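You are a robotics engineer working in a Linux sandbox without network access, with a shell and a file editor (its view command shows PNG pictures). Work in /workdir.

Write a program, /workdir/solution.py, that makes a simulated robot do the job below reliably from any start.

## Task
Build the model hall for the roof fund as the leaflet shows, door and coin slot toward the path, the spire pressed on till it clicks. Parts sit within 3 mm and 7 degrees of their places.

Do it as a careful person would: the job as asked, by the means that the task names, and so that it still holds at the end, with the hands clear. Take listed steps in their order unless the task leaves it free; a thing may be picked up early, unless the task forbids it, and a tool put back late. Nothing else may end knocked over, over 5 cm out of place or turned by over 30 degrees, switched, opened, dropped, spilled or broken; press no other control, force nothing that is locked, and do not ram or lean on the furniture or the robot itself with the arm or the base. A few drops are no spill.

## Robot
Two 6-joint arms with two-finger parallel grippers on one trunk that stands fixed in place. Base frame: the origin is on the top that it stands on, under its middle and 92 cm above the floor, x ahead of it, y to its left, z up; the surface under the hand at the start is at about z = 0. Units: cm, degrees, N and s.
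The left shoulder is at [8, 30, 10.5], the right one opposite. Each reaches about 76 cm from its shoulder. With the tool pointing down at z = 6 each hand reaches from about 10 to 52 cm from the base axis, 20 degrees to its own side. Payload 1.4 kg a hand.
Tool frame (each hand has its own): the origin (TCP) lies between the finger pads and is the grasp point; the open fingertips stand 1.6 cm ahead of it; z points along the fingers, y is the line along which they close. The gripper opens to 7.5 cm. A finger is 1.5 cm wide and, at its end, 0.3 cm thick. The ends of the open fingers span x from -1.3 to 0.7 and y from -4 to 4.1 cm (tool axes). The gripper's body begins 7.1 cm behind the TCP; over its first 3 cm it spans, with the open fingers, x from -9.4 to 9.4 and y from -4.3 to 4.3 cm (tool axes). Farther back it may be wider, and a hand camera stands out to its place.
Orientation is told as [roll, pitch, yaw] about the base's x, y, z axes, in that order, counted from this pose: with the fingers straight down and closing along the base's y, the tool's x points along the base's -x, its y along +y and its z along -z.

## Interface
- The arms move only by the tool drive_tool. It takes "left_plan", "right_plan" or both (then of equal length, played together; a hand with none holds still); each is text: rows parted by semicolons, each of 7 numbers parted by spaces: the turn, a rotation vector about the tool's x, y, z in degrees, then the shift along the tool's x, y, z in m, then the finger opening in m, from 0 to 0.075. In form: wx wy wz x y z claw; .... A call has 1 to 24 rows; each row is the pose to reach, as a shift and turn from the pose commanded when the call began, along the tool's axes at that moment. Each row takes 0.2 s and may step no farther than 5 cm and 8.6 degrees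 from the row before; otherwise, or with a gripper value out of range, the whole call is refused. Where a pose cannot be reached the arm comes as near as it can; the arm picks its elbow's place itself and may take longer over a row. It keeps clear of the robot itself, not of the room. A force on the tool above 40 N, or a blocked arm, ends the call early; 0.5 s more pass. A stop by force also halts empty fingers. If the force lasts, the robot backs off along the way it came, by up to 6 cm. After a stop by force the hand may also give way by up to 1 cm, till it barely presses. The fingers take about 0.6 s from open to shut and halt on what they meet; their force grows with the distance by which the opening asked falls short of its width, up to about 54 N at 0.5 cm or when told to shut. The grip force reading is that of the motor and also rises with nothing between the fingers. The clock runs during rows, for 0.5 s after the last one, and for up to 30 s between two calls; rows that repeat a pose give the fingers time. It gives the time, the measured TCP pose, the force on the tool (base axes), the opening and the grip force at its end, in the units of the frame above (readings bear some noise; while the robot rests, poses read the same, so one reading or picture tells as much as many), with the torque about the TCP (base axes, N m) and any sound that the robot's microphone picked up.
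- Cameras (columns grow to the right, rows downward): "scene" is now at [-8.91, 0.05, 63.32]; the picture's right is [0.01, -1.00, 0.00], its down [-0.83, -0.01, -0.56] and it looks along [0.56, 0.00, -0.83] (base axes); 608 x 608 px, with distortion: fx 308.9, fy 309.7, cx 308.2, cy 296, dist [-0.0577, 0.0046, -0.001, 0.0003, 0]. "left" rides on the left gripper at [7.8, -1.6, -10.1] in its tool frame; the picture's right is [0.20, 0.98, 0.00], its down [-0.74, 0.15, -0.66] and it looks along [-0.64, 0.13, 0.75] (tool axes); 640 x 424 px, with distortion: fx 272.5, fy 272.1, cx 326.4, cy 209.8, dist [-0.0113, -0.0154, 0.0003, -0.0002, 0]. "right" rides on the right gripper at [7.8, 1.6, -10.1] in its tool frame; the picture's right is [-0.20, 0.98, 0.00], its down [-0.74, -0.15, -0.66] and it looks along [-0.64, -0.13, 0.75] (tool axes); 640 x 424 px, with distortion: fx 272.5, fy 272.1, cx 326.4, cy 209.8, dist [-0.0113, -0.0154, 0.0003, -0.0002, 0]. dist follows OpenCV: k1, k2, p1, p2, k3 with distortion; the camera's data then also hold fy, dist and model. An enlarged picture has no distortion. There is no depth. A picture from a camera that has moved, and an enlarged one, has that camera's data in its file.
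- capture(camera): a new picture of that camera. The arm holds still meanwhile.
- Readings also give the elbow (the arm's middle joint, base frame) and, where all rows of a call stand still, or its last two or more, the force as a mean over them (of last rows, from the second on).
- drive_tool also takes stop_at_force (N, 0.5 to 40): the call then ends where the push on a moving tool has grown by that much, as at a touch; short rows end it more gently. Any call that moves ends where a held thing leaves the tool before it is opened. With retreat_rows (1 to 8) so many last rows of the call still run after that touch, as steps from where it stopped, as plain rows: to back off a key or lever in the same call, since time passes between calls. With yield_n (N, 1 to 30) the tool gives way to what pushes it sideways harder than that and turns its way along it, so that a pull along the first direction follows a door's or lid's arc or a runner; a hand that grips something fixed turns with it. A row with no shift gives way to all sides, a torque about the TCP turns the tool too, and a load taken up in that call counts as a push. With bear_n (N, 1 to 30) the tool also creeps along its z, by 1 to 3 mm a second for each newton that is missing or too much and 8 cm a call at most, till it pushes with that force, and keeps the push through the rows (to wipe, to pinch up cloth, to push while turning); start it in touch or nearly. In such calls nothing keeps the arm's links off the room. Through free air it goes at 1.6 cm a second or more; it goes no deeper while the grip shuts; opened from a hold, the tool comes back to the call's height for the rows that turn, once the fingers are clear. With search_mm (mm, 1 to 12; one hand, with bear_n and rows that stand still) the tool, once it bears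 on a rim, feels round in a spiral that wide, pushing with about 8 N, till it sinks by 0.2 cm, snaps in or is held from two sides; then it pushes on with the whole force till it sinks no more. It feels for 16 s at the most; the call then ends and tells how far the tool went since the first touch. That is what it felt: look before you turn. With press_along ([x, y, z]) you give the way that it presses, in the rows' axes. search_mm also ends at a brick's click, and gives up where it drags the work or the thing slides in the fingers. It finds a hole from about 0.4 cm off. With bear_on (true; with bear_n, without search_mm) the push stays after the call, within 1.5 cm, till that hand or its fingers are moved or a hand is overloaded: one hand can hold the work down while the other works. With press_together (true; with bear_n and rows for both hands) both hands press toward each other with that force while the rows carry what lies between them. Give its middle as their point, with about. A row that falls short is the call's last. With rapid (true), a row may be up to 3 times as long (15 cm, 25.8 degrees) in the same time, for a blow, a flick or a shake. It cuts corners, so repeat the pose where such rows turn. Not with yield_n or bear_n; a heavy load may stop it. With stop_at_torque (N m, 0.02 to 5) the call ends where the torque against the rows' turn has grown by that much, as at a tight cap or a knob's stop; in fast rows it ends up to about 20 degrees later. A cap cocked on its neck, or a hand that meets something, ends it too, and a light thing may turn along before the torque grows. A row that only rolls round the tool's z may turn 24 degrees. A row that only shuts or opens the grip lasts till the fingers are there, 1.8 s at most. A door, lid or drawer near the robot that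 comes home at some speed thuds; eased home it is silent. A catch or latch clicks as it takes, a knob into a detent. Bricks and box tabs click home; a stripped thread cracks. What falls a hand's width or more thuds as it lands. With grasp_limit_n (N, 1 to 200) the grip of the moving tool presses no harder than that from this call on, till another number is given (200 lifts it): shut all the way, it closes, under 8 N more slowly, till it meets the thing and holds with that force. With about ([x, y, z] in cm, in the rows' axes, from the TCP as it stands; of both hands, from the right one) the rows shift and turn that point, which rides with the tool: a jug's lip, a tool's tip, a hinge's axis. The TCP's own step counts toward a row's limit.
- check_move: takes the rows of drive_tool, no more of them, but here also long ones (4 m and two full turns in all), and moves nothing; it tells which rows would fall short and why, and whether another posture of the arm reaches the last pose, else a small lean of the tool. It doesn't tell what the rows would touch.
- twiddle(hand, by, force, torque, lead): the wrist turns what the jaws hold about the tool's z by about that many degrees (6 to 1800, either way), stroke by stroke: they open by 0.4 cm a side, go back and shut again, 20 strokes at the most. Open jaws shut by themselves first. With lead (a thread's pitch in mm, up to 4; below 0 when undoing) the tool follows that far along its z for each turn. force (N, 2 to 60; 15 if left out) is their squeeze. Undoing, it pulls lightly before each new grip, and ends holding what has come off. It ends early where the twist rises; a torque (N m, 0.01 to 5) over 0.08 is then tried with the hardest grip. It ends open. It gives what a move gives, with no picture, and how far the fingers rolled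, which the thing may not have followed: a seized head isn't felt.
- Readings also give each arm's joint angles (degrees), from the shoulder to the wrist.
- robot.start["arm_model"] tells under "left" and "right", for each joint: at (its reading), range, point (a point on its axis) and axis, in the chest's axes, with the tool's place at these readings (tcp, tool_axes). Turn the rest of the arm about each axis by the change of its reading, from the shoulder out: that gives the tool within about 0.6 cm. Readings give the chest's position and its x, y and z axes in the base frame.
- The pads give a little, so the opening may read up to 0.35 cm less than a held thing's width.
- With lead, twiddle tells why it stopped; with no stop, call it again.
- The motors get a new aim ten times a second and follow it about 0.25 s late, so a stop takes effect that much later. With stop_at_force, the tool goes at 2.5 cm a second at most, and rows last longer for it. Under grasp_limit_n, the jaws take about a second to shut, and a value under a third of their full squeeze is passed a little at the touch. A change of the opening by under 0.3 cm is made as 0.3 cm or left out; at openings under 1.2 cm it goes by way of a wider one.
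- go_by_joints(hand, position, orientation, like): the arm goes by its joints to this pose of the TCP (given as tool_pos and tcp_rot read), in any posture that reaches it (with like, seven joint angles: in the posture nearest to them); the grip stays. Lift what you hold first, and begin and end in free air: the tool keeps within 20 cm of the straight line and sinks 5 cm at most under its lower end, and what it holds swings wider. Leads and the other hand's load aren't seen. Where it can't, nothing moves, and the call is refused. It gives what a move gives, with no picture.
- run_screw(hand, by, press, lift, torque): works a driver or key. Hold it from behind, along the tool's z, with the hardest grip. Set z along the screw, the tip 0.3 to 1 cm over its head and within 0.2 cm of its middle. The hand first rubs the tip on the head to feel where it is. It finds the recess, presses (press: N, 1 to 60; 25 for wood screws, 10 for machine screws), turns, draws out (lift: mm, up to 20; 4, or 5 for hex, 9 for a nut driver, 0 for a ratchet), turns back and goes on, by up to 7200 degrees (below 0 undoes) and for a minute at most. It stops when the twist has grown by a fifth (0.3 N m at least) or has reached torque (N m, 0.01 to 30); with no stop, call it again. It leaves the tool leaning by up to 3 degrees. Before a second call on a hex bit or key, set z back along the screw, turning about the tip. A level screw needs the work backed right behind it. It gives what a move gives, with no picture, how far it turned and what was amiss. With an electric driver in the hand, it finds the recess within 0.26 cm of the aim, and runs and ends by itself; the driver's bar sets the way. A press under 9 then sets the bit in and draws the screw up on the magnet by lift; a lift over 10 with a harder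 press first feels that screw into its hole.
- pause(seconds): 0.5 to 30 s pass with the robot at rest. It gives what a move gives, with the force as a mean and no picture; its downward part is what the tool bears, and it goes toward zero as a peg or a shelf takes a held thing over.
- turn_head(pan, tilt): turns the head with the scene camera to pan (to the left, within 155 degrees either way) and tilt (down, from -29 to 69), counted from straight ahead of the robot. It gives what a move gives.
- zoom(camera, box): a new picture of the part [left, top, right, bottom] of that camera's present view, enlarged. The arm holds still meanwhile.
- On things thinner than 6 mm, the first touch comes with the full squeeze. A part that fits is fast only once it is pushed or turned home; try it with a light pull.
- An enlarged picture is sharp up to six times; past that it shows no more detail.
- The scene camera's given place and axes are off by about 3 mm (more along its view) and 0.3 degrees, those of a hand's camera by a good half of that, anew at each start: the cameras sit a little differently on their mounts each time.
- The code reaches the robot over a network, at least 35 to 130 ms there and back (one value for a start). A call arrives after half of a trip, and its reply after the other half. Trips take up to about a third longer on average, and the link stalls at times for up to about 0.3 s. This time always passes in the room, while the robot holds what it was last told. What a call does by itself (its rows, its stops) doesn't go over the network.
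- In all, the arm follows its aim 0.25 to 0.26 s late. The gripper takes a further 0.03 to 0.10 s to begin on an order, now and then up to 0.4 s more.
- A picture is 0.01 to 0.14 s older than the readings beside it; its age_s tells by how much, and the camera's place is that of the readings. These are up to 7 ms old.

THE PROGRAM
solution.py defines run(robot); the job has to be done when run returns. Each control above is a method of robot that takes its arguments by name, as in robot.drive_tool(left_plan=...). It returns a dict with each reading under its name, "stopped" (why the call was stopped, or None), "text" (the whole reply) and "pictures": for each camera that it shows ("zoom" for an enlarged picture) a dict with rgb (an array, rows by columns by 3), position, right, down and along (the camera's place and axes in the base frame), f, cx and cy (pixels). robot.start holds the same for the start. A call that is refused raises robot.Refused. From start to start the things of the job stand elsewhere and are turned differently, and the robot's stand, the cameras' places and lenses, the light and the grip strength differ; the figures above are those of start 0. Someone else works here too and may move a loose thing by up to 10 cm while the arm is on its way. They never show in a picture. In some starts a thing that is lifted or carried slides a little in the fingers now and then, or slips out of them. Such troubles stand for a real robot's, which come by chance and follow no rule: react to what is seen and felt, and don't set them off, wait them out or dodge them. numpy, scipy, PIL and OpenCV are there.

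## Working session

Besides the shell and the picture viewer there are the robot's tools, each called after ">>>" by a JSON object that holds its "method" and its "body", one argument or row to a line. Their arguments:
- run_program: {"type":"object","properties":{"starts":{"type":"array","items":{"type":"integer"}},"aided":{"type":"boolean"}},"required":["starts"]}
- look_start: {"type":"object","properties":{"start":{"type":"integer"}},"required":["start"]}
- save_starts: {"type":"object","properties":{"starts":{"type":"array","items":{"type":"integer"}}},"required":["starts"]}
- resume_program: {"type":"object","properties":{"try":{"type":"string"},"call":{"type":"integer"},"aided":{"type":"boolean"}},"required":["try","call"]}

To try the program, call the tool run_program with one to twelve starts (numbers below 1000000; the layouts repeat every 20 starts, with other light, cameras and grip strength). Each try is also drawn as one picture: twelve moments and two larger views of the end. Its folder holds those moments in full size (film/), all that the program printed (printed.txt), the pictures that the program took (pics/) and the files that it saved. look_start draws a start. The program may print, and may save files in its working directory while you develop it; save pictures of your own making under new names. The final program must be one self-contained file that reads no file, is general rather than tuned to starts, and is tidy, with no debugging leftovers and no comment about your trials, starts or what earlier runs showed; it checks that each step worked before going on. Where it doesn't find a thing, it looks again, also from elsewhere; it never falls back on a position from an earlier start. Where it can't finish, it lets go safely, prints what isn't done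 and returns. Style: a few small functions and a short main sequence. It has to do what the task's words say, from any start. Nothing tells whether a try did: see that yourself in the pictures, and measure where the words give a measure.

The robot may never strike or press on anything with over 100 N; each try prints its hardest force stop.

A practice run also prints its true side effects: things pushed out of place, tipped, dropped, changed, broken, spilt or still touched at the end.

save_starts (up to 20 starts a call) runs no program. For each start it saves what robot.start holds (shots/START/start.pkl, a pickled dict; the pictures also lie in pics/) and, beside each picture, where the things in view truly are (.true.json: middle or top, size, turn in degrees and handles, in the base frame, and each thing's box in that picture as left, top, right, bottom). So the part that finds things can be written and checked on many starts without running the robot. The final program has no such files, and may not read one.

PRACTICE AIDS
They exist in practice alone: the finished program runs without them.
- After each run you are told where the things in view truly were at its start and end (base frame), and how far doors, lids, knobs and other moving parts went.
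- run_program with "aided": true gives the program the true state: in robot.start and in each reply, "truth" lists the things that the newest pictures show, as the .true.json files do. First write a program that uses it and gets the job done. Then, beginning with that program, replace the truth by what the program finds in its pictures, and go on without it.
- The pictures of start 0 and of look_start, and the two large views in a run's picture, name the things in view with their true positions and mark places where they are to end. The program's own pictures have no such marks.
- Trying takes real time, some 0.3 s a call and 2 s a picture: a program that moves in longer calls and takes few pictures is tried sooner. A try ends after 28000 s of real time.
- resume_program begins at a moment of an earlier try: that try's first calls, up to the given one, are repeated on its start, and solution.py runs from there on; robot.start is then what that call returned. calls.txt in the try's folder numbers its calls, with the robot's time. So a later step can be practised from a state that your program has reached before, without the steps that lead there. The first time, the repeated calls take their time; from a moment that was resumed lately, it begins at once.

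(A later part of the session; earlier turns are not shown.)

>>> {"method": "run_program", "body": {
  "starts": [6]
}}

```text
start 6: the program ran to its end; ended at 2 s after 14 calls; force stops 0; side effects: none; picture: runs/003_start6/film.png
truly, at the start (base frame, cm): corner post middle [23.8, -9.8, 6.0], turned -90.0 degrees; corner post middle [23.8, -15.3, 6.0], turned -90.0 degrees; corner post middle [29.3, -9.8, 6.0], turned -90.0 degrees; corner post middle [29.3, -15.3, 6.0], turned -90.0 degrees; door wall middle [23.8, 25.2, 5.3], turned -90.0 degrees; long window wall middle [29.8, 25.2, 5.3], turned -90.0 degrees; short window wall middle [35.8, 21.2, 5.3], turned -90.0 degrees; short window wall middle [35.8, 30.7, 5.3], turned -90.0 degrees; model roof middle [44.3, -15.3, 5.2], turned -90.0 degrees; bell tower middle [45.8, 31.2, 4.4], turned -90.0 degrees; chimney middle [45.8, 19.2, 3.8], turned -90.0 degrees; door step middle [45.8, 11.2, 2.8], turned -90.0 degrees; lawn sign middle [23.8, -21.8, 4.7], turned -90.0 degrees; model tree middle [30.3, -21.8, 5.6], turned -90.0 degrees; spire middle [45.8, 25.2, 4.0], turned -90.0 degrees; dinner bun middle [49.0, -34.5, 2.2]
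truly, at the end (base frame, cm): corner post middle [23.8, -9.8, 6.0], turned -90.0 degrees; corner post middle [23.8, -15.3, 6.0], turned -90.0 degrees; corner post middle [29.3, -9.8, 6.0], turned -90.0 degrees; corner post middle [29.3, -15.3, 6.0], turned -90.0 degrees; door wall middle [23.8, 25.2, 5.3], turned -90.0 degrees; long window wall middle [29.8, 25.2, 5.3], turned -90.0 degrees; short window wall middle [35.8, 21.2, 5.3], turned -90.0 degrees; short window wall middle [35.8, 30.7, 5.3], turned -90.0 degrees; model roof middle [44.3, -15.3, 5.2], turned -90.0 degrees; bell tower middle [45.8, 31.2, 4.4], turned -90.0 degrees; chimney middle [45.8, 19.2, 3.8], turned -90.0 degrees; door step middle [45.8, 11.2, 2.8], turned -90.0 degrees; lawn sign middle [23.8, -21.8, 4.7], turned -90.0 degrees; model tree middle [30.3, -21.8, 5.6], turned -90.0 degrees; spire middle [45.8, 25.2, 4.0], turned -90.0 degrees; dinner bun middle [49.0, -34.5, 2.2]
 cy of its own (608, 608, 3) {'position': array([-7.87,  0.  , 64.8 ]), 'right': array([ 0., -1.,  0.]), 'down': array([-0.7078,  0.    , -0.7064]), 'along': array([ 0.7064,  0.    , -0.7078]), 'f': 2594.0, 'cx': 443.1, 'cy': 729.7, 'age_s': 0.044}
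7.22 times; it has an f, cx and cy of its own (608, 608, 3) {'position': array([-7.87,  0.  , 64.8 ]), 'right': array([ 0., -1.,  0.]), 'down': array([-0.7078,  0.    , -0.7064]), 'along': array([ 0.7064,  0.    , -0.7078]), 'f': 2602.4, 'cx': 428.7, 'cy': 419.5, 'age_s': 0.028}
7.20 times; it has an f, cx and cy of its own (608, 608, 3) {'position': array([-7.87,  0.  , 64.8 ]), 'right': array([ 0., -1.,  0.]), 'down': array([-0.7078,  0.    , -0.7064]), 'along': array([ 0.7064,  0.    , -0.7078]), 'f': 2594.0, 'cx': 102.3, 'cy': 729.7, 'age_s': 0.021}
7.22 times; it has an f, cx and cy of its own (608, 608, 3) {'position': array([-7.87,  0.  , 64.8 ]), 'right': array([ 0., -1.,  0.]), 'down': array([-0.7078,  0.    , -0.7064]), 'along': array([ 0.7064,  0.    , -0.7078]), 'f': 2599.6, 'cx': 124.3, 'cy': 419.4, 'age_s': 0.015}
5.98 times; it has an f, cx and cy of its own (608, 608, 3) {'position': array([-7.87,  0.  , 64.8 ]), 'right': array([ 0., -1.,  0.]), 'down': array([-0.7078,  0.    , -0.7064]), 'along': array([ 0.7064,  0.    , -0.7078]), 'f': 2154.3, 'cx': 462.9, 'cy': -268.9, 'age_s': 0.031}
5.82 times; it has an f, cx and cy of its own (608, 608, 3) {'position': array([-7.87,  0.  , 64.8 ]), 'right': array([ 0., -1.,  0.]), 'down': array([-0.7078,  0.    , -0.7064]), 'along': array([ 0.7064,  0.    , -0.7078]), 'f': 2097.8, 'cx': 1082.6, 'cy': -260.0, 'age_s': 0.025}
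5.94 times; it has an f, cx and cy of its own (608, 608, 3) {'position': array([-7.87,  0.  , 64.8 ]), 'right': array([ 0., -1.,  0.]), 'down': array([-0.7078,  0.    , -0.7064]), 'along': array([ 0.7064,  0.    , -0.7078]), 'f': 2140.9, 'cx': -177.1, 'cy': -261.3, 'age_s': 0.042}
6.02 times; it has an f, cx and cy of its own (608, 608, 3) {'position': array([-7.87,  0.  , 64.8 ]), 'right': array([ 0., -1.,  0.]), 'down': array([-0.7078,  0.    , -0.7064]), 'along': array([ 0.7064,  0.    , -0.7078]), 'f': 2167.9, 'cx': -107.1, 'cy': 152.1, 'age_s': 0.035}
5.96 times; it has an f, cx and cy of its own (608, 608, 3) {'position': array([-7.87,  0.  , 64.8 ]), 'right': array([ 0., -1.,  0.]), 'down': array([-0.7078,  0.    , -0.7064]), 'along': array([ 0.7064,  0.    , -0.7078]), 'f': 2148.6, 'cx': 895.6, 'cy': 140.5, 'age_s': 0.029}
None
```

```bash
cd /workdir; ls runs/003_start6 runs/003_start6/pics; cat runs/003_start6/calls.txt; head -c 1500 runs/003_start6/printed.txt; python3 -c "
from PIL import Image
import glob
f=sorted(glob.glob('runs/003_start6/pics/*zoom*.png'))
print(f)
M=Image.new('RGB',(3*608,2*608))
for j in range(6):
    M.paste(Image.open(f[1+j]),((j//2)*608,(j%2)*608))
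M.save('pics/leaf.png')
M=Image.new('RGB',(3*608,2*608))
for j,k in enumerate([0,7,8,9,10,11]):
    M.paste(Image.open(f[k]),((j%3)*608,(j//3)*608))
M.save('pics/parts.png')
"
```

```text
runs/003_start6:
calls.txt
film
film.png
pics
printed.txt
solution.py

runs/003_start6/pics:
000_left.json
000_left.png
000_right.json
000_right.png
000_scene.json
000_scene.png
002_scene.json
002_scene.png
003_zoom.json
003_zoom.png
004_zoom.json
004_zoom.png
005_zoom.json
005_zoom.png
006_zoom.json
006_zoom.png
007_zoom.json
007_zoom.png
008_zoom.json
008_zoom.png
009_zoom.json
009_zoom.png
010_zoom.json
010_zoom.png
011_zoom.json
011_zoom.png
012_zoom.json
012_zoom.png
013_zoom.json
013_zoom.png
014_zoom.json
014_zoom.png
1 1.2 s turn_head
2 1.3 s capture
3 1.3 s zoom
4 1.4 s zoom
5 1.5 s zoom
6 1.5 s zoom
7 1.6 s zoom
8 1.6 s zoom
9 1.7 s zoom
10 1.8 s zoom
11 1.8 s zoom
12 1.9 s zoom
13 1.9 s zoom
14 2.0 s zoom
dict_keys(['stopped', 'text', 't', 'left_tool_pos', 'left_tcp_rot', 'left_contact_force', 'left_torque', 'left_width', 'left_grip_force', 'left_joint angles', 'left_elbow', 'right_tool_pos', 'right_tcp_rot', 'right_contact_force', 'right_torque', 'right_width', 'right_grip_force', 'right_joint angles', 'right_elbow', 'chest position', 'chest axes', 'head pan, tilt', 'pictures', 'arm_model'])
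t: 1.2
left_tool_pos: [39.85, 29.27, 11.81]
left_tcp_rot: [-1.0, 0.4, 0.5]
left_contact_force: [0.6, 0.7, 0.1]
left_torque: [0.0, -0.03, 0.01]
left_width: 7.5
left_grip_force: 0.0
left_joint angles: [0.6, 25.2, 0.0, 75.4, 79.9, 89.0, 1.1]
left_elbow: [19.2, 29.89, 34.41]
right_tool_pos: [39.64, -29.35, 12.56]
right_tcp_rot: [0.9, 1.3, -0.3]
right_contact_force: [0.1, 0.9, -0.1]
right_torque: [0.0, 0.03, 0.02]
right_width: 7.5
right_grip_force: 0.1
right_joint angles: [0.5, 25.7, 0.0, 73.1, 82.5, 89.0, 0.9]
right_elbow: [19.4, -29.9, 34.3]
chest position: [0.0, -0.0, 10.51]
chest axes: [[1.0, 0.0, 0.0], [0.0, 1.0, 0.0], [0.0, 0.0, 1.0]]
head pan, tilt: [0.0, 45.1]
3.00 times; it has an f, cx and cy of its own (608, 608, 3) {'position': array([-7.87,  0.  , 64.8 ]), 'right': array([ 1.e-04, -1.e+00,  0.e+00]), 'down': array([-0.7078,  0.    , -0.7064]), 'along': array([ 0.7064,  0.    , -0.7078]), 'f': 1082.0, 'cx': 359.7, 'cy': 404.4, 'age_s': 0.034}
7.15 times; it has an f, cx and cy of its own (608, 608, 3) {'position': array([-7.87,  0.  , 64.8 ]), 'right': array([ 0., -1.,  0.]), 'down['runs/003_start6/pics/003_zoom.png', 'runs/003_start6/pics/004_zoom.png', 'runs/003_start6/pics/005_zoom.png', 'runs/003_start6/pics/006_zoom.png', 'runs/003_start6/pics/007_zoom.png', 'runs/003_start6/pics/008_zoom.png', 'runs/003_start6/pics/009_zoom.png', 'runs/003_start6/pics/010_zoom.png', 'runs/003_start6/pics/011_zoom.png', 'runs/003_start6/pics/012_zoom.png', 'runs/003_start6/pics/013_zoom.png', 'runs/003_start6/pics/014_zoom.png']
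```

View /workdir/pics/leaf.png

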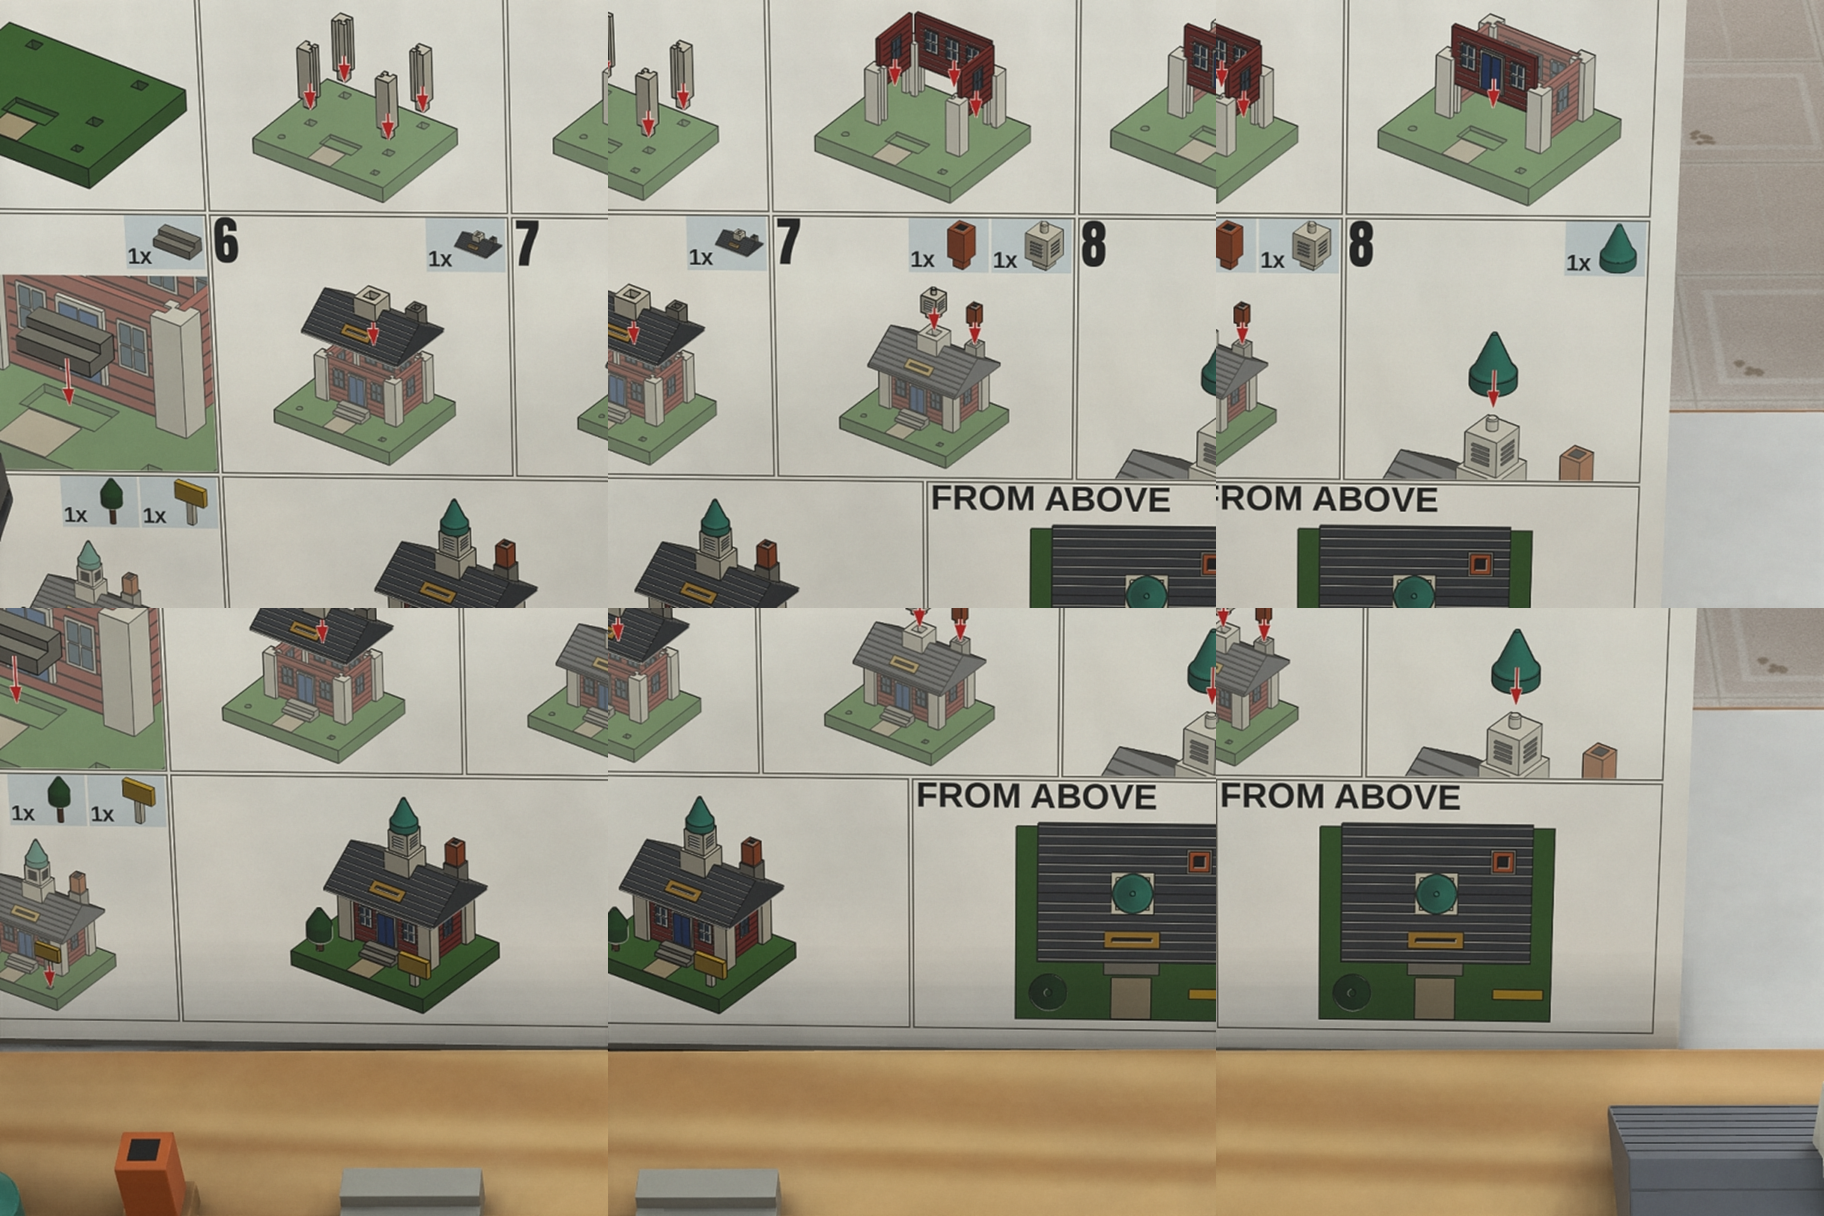

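View /workdir/pics/parts.png

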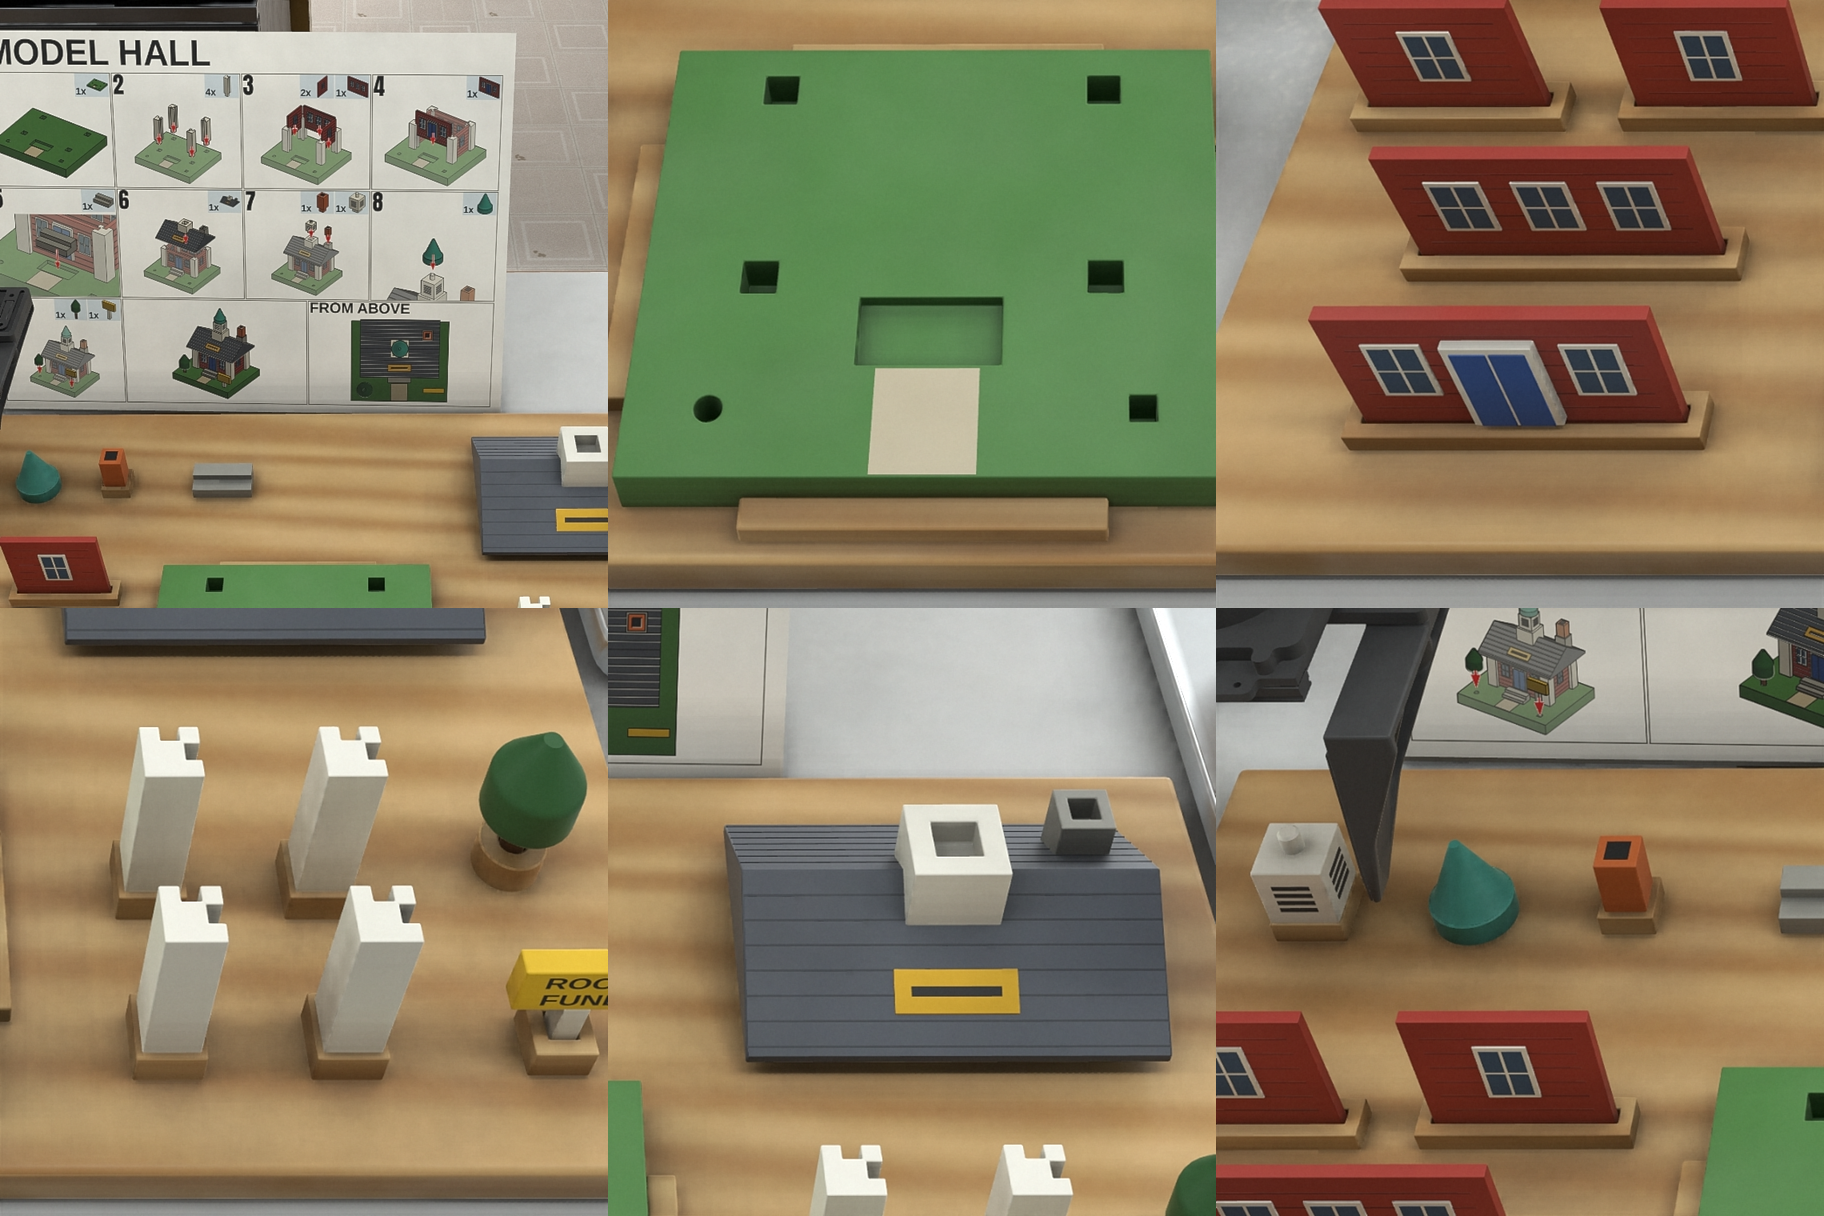

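```bash
cd /workdir
cat > solution.py <<'E'
import numpy as np, pickle, time
def run(robot):
    log=[]
    def show(tag,r,h='right'):
        log.append((tag,{k:v for k,v in r.items() if k!='pictures'}))
        print(tag,r['t'],r[h+'_tool_pos'],r[h+'_tcp_rot'],r[h+'_joint angles'],r[h+'_contact_force'],list(r['pictures']))
    r=robot.go_by_joints(hand='right',position=[30,-10,15],orientation=[0,-20,0])
    print(r['text']); show('go',r)
    r=robot.go_by_joints(hand='right',position=[30,0,15],orientation=[0,-20,0]); show('go',r)
    r=robot.pause(seconds=2); show('pause',r)
    t=time.time()
    for ax in range(3):
        for s in [1]*8+[-1]*14+[1]*6:
            d=[0,0,0]; d[ax]=0.001*s
            r=robot.drive_tool(right_plan=f'0 0 0 {d[0]} {d[1]} {d[2]} 0.075')
            show(f'ax{ax} {s}',r)
    print(r['text'],time.time()-t)
    r=robot.check_move(right_plan='0 0 0 0 0 -0.2 0.075'); print(r['text'])
    pickle.dump(log,open('log.pkl','wb'))
E
```

```text
(no output)
```

>>> {"method": "run_program", "body": {
  "starts": [6]
}}

```text
start 6: the program ran to its end; ended at 68 s after 88 calls; force stops 0; side effects: none; picture: runs/004_start6/film.png
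truly, at the start (base frame, cm): corner post middle [23.8, -9.8, 6.0], turned -90.0 degrees; corner post middle [23.8, -15.3, 6.0], turned -90.0 degrees; corner post middle [29.3, -9.8, 6.0], turned -90.0 degrees; corner post middle [29.3, -15.3, 6.0], turned -90.0 degrees; door wall middle [23.8, 25.2, 5.3], turned -90.0 degrees; long window wall middle [29.8, 25.2, 5.3], turned -90.0 degrees; short window wall middle [35.8, 21.2, 5.3], turned -90.0 degrees; short window wall middle [35.8, 30.7, 5.3], turned -90.0 degrees; model roof middle [44.3, -15.3, 5.2], turned -90.0 degrees; bell tower middle [45.8, 31.2, 4.4], turned -90.0 degrees; chimney middle [45.8, 19.2, 3.8], turned -90.0 degrees; door step middle [45.8, 11.2, 2.8], turned -90.0 degrees; lawn sign middle [23.8, -21.8, 4.7], turned -90.0 degrees; model tree middle [30.3, -21.8, 5.6], turned -90.0 degrees; spire middle [45.8, 25.2, 4.0], turned -90.0 degrees; dinner bun middle [49.0, -34.5, 2.2]
truly, at the end (base frame, cm): corner post middle [23.8, -9.8, 6.0], turned -90.0 degrees; corner post middle [23.8, -15.3, 6.0], turned -90.0 degrees; corner post middle [29.3, -9.8, 6.0], turned -90.0 degrees; corner post middle [29.3, -15.3, 6.0], turned -90.0 degrees; door wall middle [23.8, 25.2, 5.3], turned -90.0 degrees; long window wall middle [29.8, 25.2, 5.3], turned -90.0 degrees; short window wall middle [35.8, 21.2, 5.3], turned -90.0 degrees; short window wall middle [35.8, 30.7, 5.3], turned -90.0 degrees; model roof middle [44.3, -15.3, 5.2], turned -90.0 degrees; bell tower middle [45.8, 31.2, 4.4], turned -90.0 degrees; chimney middle [45.8, 19.2, 3.8], turned -90.0 degrees; door step middle [45.8, 11.2, 2.8], turned -90.0 degrees; lawn sign middle [23.8, -21.8, 4.7], turned -90.0 degrees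; model tree middle [30.3, -21.8, 5.6], turned -90.0 degrees; spire middle [45.8, 25.2, 4.0], turned -90.0 degrees; lawn base middle [29.3, 5.2, 3.0], turned -90.0 degrees
4.51] [0.3, -19.2, 0.1] [53.1, 20.1, 0.0, 75.4, 72.4, 105.1, 51.4] [-0.2, -1.7, -3.2] []
ax2 -1 59.3 [29.92, 0.07, 14.51] [0.2, -19.1, 0.1] [53.0, 20.1, 0.0, 75.4, 72.5, 105.1, 51.3] [-1.5, -3.1, -2.4] []
ax2 -1 60.1 [29.77, 0.01, 14.49] [-0.1, -19.0, 0.2] [53.1, 20.1, 0.0, 75.4, 72.8, 105.1, 51.3] [-0.5, -2.6, -4.6] []
ax2 -1 60.8 [29.7, -0.05, 14.53] [-0.2, -18.8, 0.3] [53.1, 20.1, 0.0, 75.3, 73.1, 105.1, 51.4] [-1.3, -2.9, -4.1] []
ax2 -1 61.6 [29.74, -0.06, 14.69] [-0.2, -18.9, 0.2] [53.1, 20.1, 0.0, 75.0, 73.4, 105.1, 51.3] [-2.0, -3.9, -4.6] []
ax2 -1 62.3 [29.73, -0.08, 14.7] [-0.2, -18.8, 0.3] [53.1, 20.1, 0.0, 74.9, 73.5, 105.1, 51.3] [-0.8, -3.9, -3.7] []
ax2 -1 63.0 [29.71, -0.06, 14.94] [-0.1, -18.9, 0.2] [53.1, 20.1, 0.0, 74.4, 73.9, 105.1, 51.4] [-1.1, -4.4, -4.4] []
ax2 1 63.8 [29.72, -0.08, 14.95] [-0.1, -18.9, 0.2] [53.1, 20.1, 0.0, 74.4, 73.9, 105.1, 51.3] [-0.8, -1.5, -2.2] []
ax2 1 64.5 [29.72, -0.08, 14.95] [-0.1, -18.9, 0.2] [53.1, 20.1, 0.0, 74.4, 73.9, 105.1, 51.3] [0.8, -1.2, -1.3] []
ax2 1 65.3 [29.73, -0.08, 14.95] [-0.1, -18.9, 0.2] [53.1, 20.1, 0.0, 74.4, 73.9, 105.1, 51.3] [-0.3, -0.9, -1.9] []
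ax2 1 66.0 [29.73, -0.08, 14.95] [-0.1, -19.0, 0.2] [53.1, 20.1, 0.0, 74.4, 73.9, 105.1, 51.4] [0.8, 0.4, -0.6] []
ax2 1 66.9 [29.76, -0.1, 14.95] [-0.1, -19.0, 0.2] [53.0, 20.1, 0.0, 74.4, 73.9, 105.1, 51.4] [1.0, 1.8, -0.3] []
ax2 1 67.6 [29.76, -0.07, 14.95] [-0.1, -19.0, 0.2] [53.1, 20.1, 0.0, 74.4, 73.8, 105.1, 51.4] [0.9, 0.5, 0.5] []
t: 67.6
left_tool_pos: [39.85, 29.28, 11.81]
left_tcp_rot: [-1.0, 0.4, 0.5]
left_contact_force: [-0.9, 0.1, -0.4]
left_torque: [-0.01, 0.01, -0.01]
left_width: 7.5
left_grip_force: 0.1
left_joint angles: [0.6, 25.2, 0.0, 75.4, 79.9, 89.0, 1.1]
left_elbow: [19.2, 29.89, 34.41]
right_tool_pos: [29.76, -0.07, 14.95]
right_tcp_rot: [-0.1, -19.0, 0.2]
right_contact_force: [0.9, 0.5, 0.5]
right_torque: [-0.04, 0.08, -0.02]
right_width: 7.5
right_grip_force: 0.1
right_joint angles: [53.1, 20.1, 0.0, 74.4, 73.8, 105.1, 51.4]
right_elbow: [12.7, -21.09, 35.3]
right joints allow a turn about the tool's z of: [60.0, -180.0]
chest position: [0.0, -0.0, 10.51]
chest axes: [[1.0, 0.0, 0.0], [0.0, 1.0, 0.0], [0.0, 0.0, 1.0]]
head pan, tilt: [6.0, 59.0] 104.6121015548706
right hand would fall short: row 1 (row 1: joint 4 at its end (1 is at the shoulder); short by 14.0 cm and 0.0 degrees; no clear posture reaches the last pose from here; it does with the tool turned by [28.0, 0.0, 10.0] degrees about the base axes)
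```

```bash
cd /workdir; sed -n '21,85p' runs/004_start6/printed.txt | cut -c1-120; ls runs/004_start6
```

```text
go 1.2 [29.43, -9.88, 15.1] [0.0, -17.7, 3.2] [41.6, 2.8, 0.0, 95.0, 68.1, 100.8, 37.1] [3.0, 3.8, 3.8] []
go 2.2 [29.71, 0.27, 14.82] [1.4, -19.4, 1.5] [53.1, 19.0, 0.0, 76.3, 71.2, 104.2, 49.7] [-3.6, -6.0, -4.6] []
pause 4.8 [29.66, 0.03, 15.01] [0.9, -19.4, 0.6] [53.2, 19.1, 0.0, 75.7, 72.5, 104.7, 50.8] [-5.0, -5.4, -5.3] []
ax0 1 5.5 [29.63, 0.05, 15.01] [0.9, -19.4, 0.5] [53.2, 19.1, 0.0, 75.7, 72.4, 104.8, 50.9] [-3.7, -6.3, -3.8] []
ax0 1 6.3 [29.6, 0.1, 15.0] [0.9, -19.4, 0.5] [53.3, 19.1, 0.0, 75.7, 72.4, 104.8, 51.0] [-1.7, -4.0, -3.1] []
ax0 1 7.0 [29.59, 0.13, 15.0] [1.0, -19.5, 0.4] [53.4, 19.1, 0.0, 75.7, 72.4, 104.8, 51.1] [-1.7, -4.4, -3.4] []
ax0 1 7.8 [29.56, 0.15, 15.0] [1.0, -19.5, 0.3] [53.4, 19.0, 0.0, 75.7, 72.4, 104.8, 51.2] [-2.1, -3.4, -2.5] []
ax0 1 8.5 [29.56, 0.15, 15.0] [1.0, -19.5, 0.3] [53.4, 19.0, 0.0, 75.8, 72.4, 104.9, 51.3] [1.0, -0.6, 0.4] []
ax0 1 9.3 [29.56, 0.15, 15.0] [1.0, -19.5, 0.2] [53.4, 19.0, 0.0, 75.8, 72.4, 104.9, 51.4] [1.5, 1.1, 1.4] []
ax0 1 10.0 [29.55, 0.15, 15.0] [1.0, -19.5, 0.1] [53.4, 19.0, 0.0, 75.8, 72.4, 104.9, 51.4] [2.2, 0.2, 2.0] []
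ax0 1 10.8 [29.49, 0.16, 15.02] [1.1, -19.5, 0.1] [53.5, 19.0, 0.0, 75.9, 72.4, 104.9, 51.5] [1.5, 1.6, 1.9] []
ax0 -1 11.5 [29.49, 0.17, 15.02] [1.1, -19.5, 0.1] [53.5, 19.0, 0.0, 75.9, 72.4, 104.9, 51.6] [2.6, 0.8, 2.2] []
ax0 -1 12.2 [29.49, 0.16, 15.01] [1.0, -19.5, 0.1] [53.5, 19.0, 0.0, 75.9, 72.4, 104.9, 51.6] [2.9, 2.0, 3.3] []
ax0 -1 13.0 [29.5, 0.16, 15.01] [1.0, -19.5, 0.1] [53.5, 19.0, 0.0, 75.9, 72.4, 104.9, 51.6] [0.6, 0.8, 0.4] []
ax0 -1 13.7 [29.53, 0.14, 15.01] [1.0, -19.5, 0.0] [53.4, 19.0, 0.0, 75.8, 72.4, 104.9, 51.6] [0.5, 0.5, 1.3] []
ax0 -1 14.5 [29.56, 0.13, 15.0] [1.0, -19.5, 0.0] [53.4, 19.1, 0.0, 75.8, 72.4, 104.9, 51.6] [-0.5, -0.4, -0.4] []
ax0 -1 15.2 [29.61, 0.1, 15.0] [1.0, -19.5, -0.1] [53.3, 19.1, 0.0, 75.7, 72.4, 104.9, 51.6] [-2.1, -3.9, -2.9] []
ax0 -1 16.0 [29.63, 0.12, 15.0] [1.0, -19.5, -0.1] [53.3, 19.1, 0.0, 75.7, 72.4, 104.9, 51.5] [-3.1, -3.7, -2.8] []
ax0 -1 16.7 [29.66, 0.1, 15.0] [1.0, -19.5, -0.1] [53.2, 19.1, 0.0, 75.7, 72.5, 104.9, 51.5] [-3.6, -4.4, -2.7] []
ax0 -1 17.5 [29.67, 0.11, 15.01] [1.0, -19.5, -0.1] [53.2, 19.1, 0.0, 75.7, 72.5, 104.9, 51.5] [-3.3, -5.7, -3.8] []
ax0 -1 18.2 [29.71, 0.1, 15.05] [1.0, -19.5, -0.2] [53.2, 19.2, 0.0, 75.6, 72.5, 104.9, 51.5] [-4.8, -5.8, -4.2] []
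ax0 -1 19.0 [29.85, 0.17, 15.23] [1.3, -19.7, -0.4] [53.1, 19.3, 0.0, 75.0, 72.6, 104.9, 51.5] [-5.3, -7.0, -4.4] []
ax0 -1 19.7 [29.85, 0.16, 15.23] [1.3, -19.7, -0.4] [53.1, 19.3, 0.0, 75.0, 72.7, 104.9, 51.5] [-4.9, -5.4, -5.2] []
ax0 -1 20.5 [30.03, 0.11, 15.29] [1.3, -19.8, -0.5] [52.9, 19.4, 0.0, 74.7, 72.8, 105.0, 51.4] [-5.9, -6.3, -4.0] []
ax0 -1 21.2 [30.06, 0.15, 15.39] [1.3, -19.8, -0.4] [52.8, 19.6, 0.0, 74.3, 73.0, 105.0, 51.3] [-5.5, -5.7, -4.6] []
ax0 1 22.0 [30.06, 0.13, 15.4] [1.3, -19.8, -0.4] [52.8, 19.6, 0.0, 74.3, 73.0, 105.0, 51.3] [-4.7, -6.7, -5.2] []
ax0 1 22.7 [30.05, 0.14, 15.4] [1.3, -19.8, -0.4] [52.8, 19.5, 0.0, 74.3, 73.0, 105.0, 51.3] [-5.6, -5.0, -5.1] []
ax0 1 23.5 [30.04, 0.15, 15.4] [1.3, -19.8, -0.4] [52.9, 19.5, 0.0, 74.3, 73.0, 105.0, 51.3] [-1.6, -3.2, -2.5] []
ax0 1 24.2 [30.01, 0.16, 15.39] [1.3, -19.8, -0.4] [52.9, 19.5, 0.0, 74.3, 73.0, 105.0, 51.3] [-2.0, -2.5, -1.7] []
ax0 1 24.9 [30.0, 0.17, 15.39] [1.3, -19.8, -0.3] [53.0, 19.5, 0.0, 74.3, 73.0, 105.0, 51.3] [-2.1, -2.9, -1.3] []
ax0 1 25.7 [29.95, 0.21, 15.41] [1.3, -19.8, -0.3] [53.0, 19.5, 0.0, 74.4, 72.9, 105.0, 51.3] [-1.3, -2.0, -0.7] []
ax1 1 26.4 [29.93, 0.23, 15.41] [1.3, -19.8, -0.2] [53.1, 19.5, 0.0, 74.4, 72.9, 105.0, 51.3] [-0.6, -1.3, 1.1] []
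ax1 1 27.2 [29.93, 0.24, 15.41] [1.3, -19.8, -0.2] [53.1, 19.5, 0.0, 74.3, 73.0, 105.0, 51.4] [-1.6, -3.7, -0.9] []
ax1 1 27.9 [29.91, 0.26, 15.41] [1.3, -19.8, -0.2] [53.1, 19.5, 0.0, 74.3, 73.0, 105.0, 51.4] [-2.7, -5.0, -3.0] []
ax1 1 28.7 [29.91, 0.28, 15.36] [1.2, -19.8, -0.2] [53.2, 19.6, 0.0, 74.3, 73.0, 105.0, 51.4] [-4.0, -5.7, -3.2] []
ax1 1 29.4 [29.85, 0.29, 15.2] [0.9, -19.6, 0.0] [53.2, 19.9, 0.0, 74.2, 73.1, 105.0, 51.4] [-3.2, -7.4, -5.3] []
ax1 1 30.1 [29.9, 0.43, 15.31] [1.0, -19.6, 0.0] [53.3, 20.1, 0.0, 73.7, 73.3, 105.0, 51.4] [-2.8, -8.0, -5.8] []
ax1 1 30.9 [29.78, 0.53, 15.22] [0.9, -19.5, 0.2] [53.5, 20.3, 0.0, 73.6, 73.4, 105.0, 51.5] [-4.9, -7.2, -5.0] []
ax1 1 31.6 [29.8, 0.63, 15.15] [0.9, -19.5, 0.1] [53.6, 20.5, 0.0, 73.4, 73.5, 105.0, 51.6] [-4.4, -8.5, -4.7] []
ax1 -1 32.4 [29.8, 0.63, 15.15] [0.9, -19.5, 0.1] [53.6, 20.5, 0.0, 73.4, 73.4, 105.0, 51.6] [-2.8, -5.5, -1.9] []
ax1 -1 33.1 [29.82, 0.62, 15.15] [0.9, -19.5, 0.1] [53.5, 20.5, 0.0, 73.4, 73.4, 105.0, 51.6] [-1.1, -2.7, -1.0] []
ax1 -1 33.9 [29.82, 0.62, 15.15] [0.9, -19.5, 0.1] [53.5, 20.5, 0.0, 73.4, 73.4, 105.0, 51.6] [-0.9, -3.0, -1.2] []
ax1 -1 34.6 [29.87, 0.59, 15.15] [0.9, -19.5, 0.1] [53.5, 20.5, 0.0, 73.4, 73.4, 105.0, 51.6] [0.9, 1.2, 1.5] []
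ax1 -1 35.4 [29.89, 0.57, 15.15] [0.9, -19.5, 0.0] [53.4, 20.5, 0.0, 73.5, 73.4, 105.0, 51.6] [1.4, 1.0, 1.5] []
ax1 -1 36.1 [29.93, 0.54, 15.15] [0.9, -19.5, 0.0] [53.4, 20.5, 0.0, 73.5, 73.4, 105.0, 51.6] [2.2, 3.0, 2.0] []
ax1 -1 36.9 [29.86, 0.41, 14.96] [0.6, -19.3, 0.0] [53.3, 20.5, 0.0, 73.8, 73.4, 105.0, 51.6] [3.1, 4.5, 2.9] []
ax1 -1 37.6 [29.87, 0.36, 14.93] [0.5, -19.3, 0.0] [53.3, 20.5, 0.0, 73.9, 73.4, 105.0, 51.5] [3.8, 4.5, 3.1] []
ax1 -1 38.4 [29.88, 0.33, 14.93] [0.5, -19.3, 0.0] [53.3, 20.5, 0.0, 74.0, 73.4, 105.0, 51.5] [3.1, 5.2, 3.3] []
ax1 -1 39.1 [29.84, 0.27, 14.84] [0.3, -19.1, 0.1] [53.2, 20.5, 0.0, 74.2, 73.3, 105.0, 51.5] [3.8, 5.8, 3.8] []
ax1 -1 39.8 [29.87, 0.2, 14.75] [0.2, -19.0, 0.0] [53.1, 20.5, 0.0, 74.3, 73.3, 105.0, 51.5] [3.0, 6.0, 4.0] []
ax1 -1 40.6 [29.81, 0.11, 14.64] [0.0, -18.9, 0.1] [53.1, 20.4, 0.0, 74.6, 73.3, 105.0, 51.5] [2.9, 7.5, 3.4] []
ax1 -1 41.3 [29.83, -0.11, 14.41] [-0.4, -18.6, 0.1] [52.9, 20.4, 0.0, 75.2, 73.3, 105.0, 51.4] [3.3, 6.7, 4.0] []
ax1 -1 42.1 [29.76, -0.28, 14.38] [-0.6, -18.5, 0.2] [52.8, 20.2, 0.0, 75.5, 73.3, 105.0, 51.3] [4.1, 8.6, 3.8] []
ax1 1 42.8 [29.77, -0.29, 14.41] [-0.6, -18.6, 0.1] [52.8, 20.1, 0.0, 75.5, 73.3, 105.0, 51.3] [2.8, 5.8, 2.5] []
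ax1 1 43.6 [29.75, -0.28, 14.42] [-0.6, -18.6, 0.2] [52.8, 20.1, 0.0, 75.5, 73.3, 105.0, 51.3] [2.5, 3.7, 0.9] []
ax1 1 44.3 [29.73, -0.26, 14.42] [-0.6, -18.6, 0.2] [52.9, 20.1, 0.0, 75.5, 73.3, 105.0, 51.3] [1.6, 1.5, -0.1] []
ax1 1 45.0 [29.72, -0.24, 14.43] [-0.6, -18.6, 0.2] [52.9, 20.2, 0.0, 75.5, 73.3, 105.0, 51.3] [-1.1, -0.7, -2.2] []
ax1 1 45.8 [29.71, -0.23, 14.43] [-0.5, -18.6, 0.2] [52.9, 20.2, 0.0, 75.5, 73.3, 105.0, 51.3] [-0.6, -1.1, -1.6] []
ax1 1 46.5 [29.68, -0.2, 14.45] [-0.5, -18.6, 0.3] [53.0, 20.2, 0.0, 75.4, 73.3, 105.0, 51.4] [-2.7, -2.8, -3.9] []
ax2 1 47.3 [29.7, -0.2, 14.46] [-0.5, -18.6, 0.3] [53.0, 20.2, 0.0, 75.4, 73.3, 105.0, 51.4] [-1.7, -3.4, -2.9] []
ax2 1 48.0 [29.71, -0.2, 14.46] [-0.5, -18.6, 0.2] [53.0, 20.2, 0.0, 75.4, 73.3, 105.0, 51.4] [-0.6, -3.0, -2.1] []
ax2 1 48.8 [29.73, -0.2, 14.46] [-0.5, -18.6, 0.2] [53.0, 20.2, 0.0, 75.4, 73.3, 105.0, 51.4] [-0.5, -0.4, -0.4] []
ax2 1 49.5 [29.85, -0.12, 14.46] [-0.2, -18.9, 0.1] [52.9, 20.2, 0.0, 75.4, 72.9, 105.0, 51.4] [0.0, 1.4, 0.5] []
ax2 1 50.3 [29.87, -0.1, 14.47] [-0.1, -18.9, 0.0] [52.9, 20.2, 0.0, 75.4, 72.8, 105.0, 51.4] [0.0, 0.9, 0.4] []
ax2 1 51.0 [29.9, 0.01, 14.49] [0.0, -19.0, 0.0] [52.9, 20.2, 0.0, 75.4, 72.7, 105.0, 51.4] [0.1, -0.1, 1.2] []
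calls.txt
film
film.png
log.pkl
pics
printed.txt
solution.py
```

```bash
cd /workdir
cat > kin.py <<'E'
import numpy as np
from scipy.spatial.transform import Rotation as Rot
DOWN=np.diag([-1.,1,-1])
J6=[0,1,3,4,5,6]
def rv(v): return Rot.from_rotvec(v).as_matrix()
def logm(R): return Rot.from_matrix(R).as_rotvec()
def T(R=np.eye(3),p=(0,0,0)):
    M=np.eye(4); M[:3,:3]=R; M[:3,3]=p; return M
def pose(r,h): return T(Rot.from_euler('xyz',r[h+'_tcp_rot'],degrees=True).as_matrix()@DOWN,r[h+'_tool_pos'])
class Kin:
    def __init__(s,start,h):
        m=start['arm_model'][h]; c=np.array(start['chest position'])
        s.at=np.radians(m['at'])[J6]; s.lim=np.radians(m['range'])[J6]
        s.pt=np.array(m['point'])[J6]+c; s.ax=np.array(m['axis'])[J6]; s.ax/=np.linalg.norm(s.ax,axis=1)[:,None]
        s.T0=T(Rot.from_matrix(np.array(m['tool_axes']).T).as_matrix(),np.array(m['tcp'])+c)
    def fk(s,q,jac=False):
        M=np.eye(4); A=[];P=[]
        for a,p,d in zip(s.ax,s.pt,q-s.at):
            A.append(M[:3,:3]@a); P.append(M[:3,:3]@p+M[:3,3])
            R=rv(a*d); M=M@T(R,p-R@p)
        M=M@s.T0
        if not jac: return M
        A=np.array(A);P=np.array(P)
        return M,np.vstack([np.cross(A,M[:3,3]-P).T,A.T])
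    def ik(s,G,q=None):
        q=s.at.copy() if q is None else q.copy()
        for _ in range(60):
            M,J=s.fk(q,True)
            e=np.r_[G[:3,3]-M[:3,3],logm(G[:3,:3]@M[:3,:3].T)]
            if np.abs(e).max()<1e-6: break
            d=np.linalg.solve(J,e); q+=d*min(1,.4/np.abs(d).max())
        return q
E
cat > an1.py <<'E'
import pickle,numpy as np
from kin import *
np.set_printoptions(precision=2,suppress=True,linewidth=200)
st=pickle.load(open('shots/6/start.pkl','rb')); K=Kin(st,'right')
L=pickle.load(open('runs/004_start6/log.pkl','rb'))
C=T(Rot.from_euler('xyz',[0,-20,0],degrees=True).as_matrix()@DOWN,[30,0,15])
D=[]
for tag,r in L[1:]:
    if tag[:2]=='ax':
        d=np.zeros(3); d[int(tag[2])]=.1*int(tag[4:]); C=C@T(p=d)
    qc=K.ik(C); qr=np.radians(r['right_joint angles'])[J6]; q=K.ik(pose(r,'right'),qr)
    M,J=K.fk(q,True); J=J.copy(); J[:3]/=100
    tau=J.T@np.r_[r['right_contact_force'],r['right_torque']]
    D.append(np.r_[np.degrees(qc),np.degrees(q),np.degrees(qr),tau])
D=np.array(D)
print((D[:,6:12]-D[:,12:18]).mean(0),(D[:,6:12]-D[:,12:18]).std(0))
import cv2
img=np.full((1080,1000,3),255,np.uint8)
for j in range(6):
    m=D[:,j].mean()
    for k,c in ((j,(0,0,255)),(6+j,(255,0,0))):
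        cv2.polylines(img,[np.c_[np.arange(len(D))*11+20,90+180*j-(D[:,k]-m)*50].astype(np.int32)],False,c,1,cv2.LINE_AA)
    cv2.polylines(img,[np.c_[np.arange(len(D))*11+20,90+180*j-D[:,18+j]*(30 if j<3 else 200)].astype(np.int32)],False,(0,160,0),1,cv2.LINE_AA)
    e=np.radians(D[:,j]-D[:,6+j]); print(j,np.polyfit(e,D[:,18+j],1),np.corrcoef(e,D[:,18+j])[0,1],np.degrees([e.min(),e.max()]))
cv2.imwrite('pics/plot.png',img)
E
python3 an1.py; python3 -c "import matplotlib"
```

```text
[ 0.01 -0.    0.03 -0.03  0.    0.  ] [0.03 0.04 0.06 0.05 0.05 0.05]
0 [-56.53   0.03] -0.61429865265878 [-0.34  0.64]
1 [41.4   0.23] 0.6127249824075667 [-1.54  1.25]
2 [-120.75    0.01] -0.9206520741958244 [-1.68  1.15]
3 [82.4   0.13] 0.7078333521033231 [-0.96  1.91]
4 [18.25 -0.34] 0.3434556627767715 [0.71 1.69]
5 [-11.86  -0.03] -0.4700769931893229 [-0.53  1.73]Traceback (most recent call last):
  File "<string>", line 1, in <module>
    import matplotlib
ModuleNotFoundError: No module named 'matplotlib'
```

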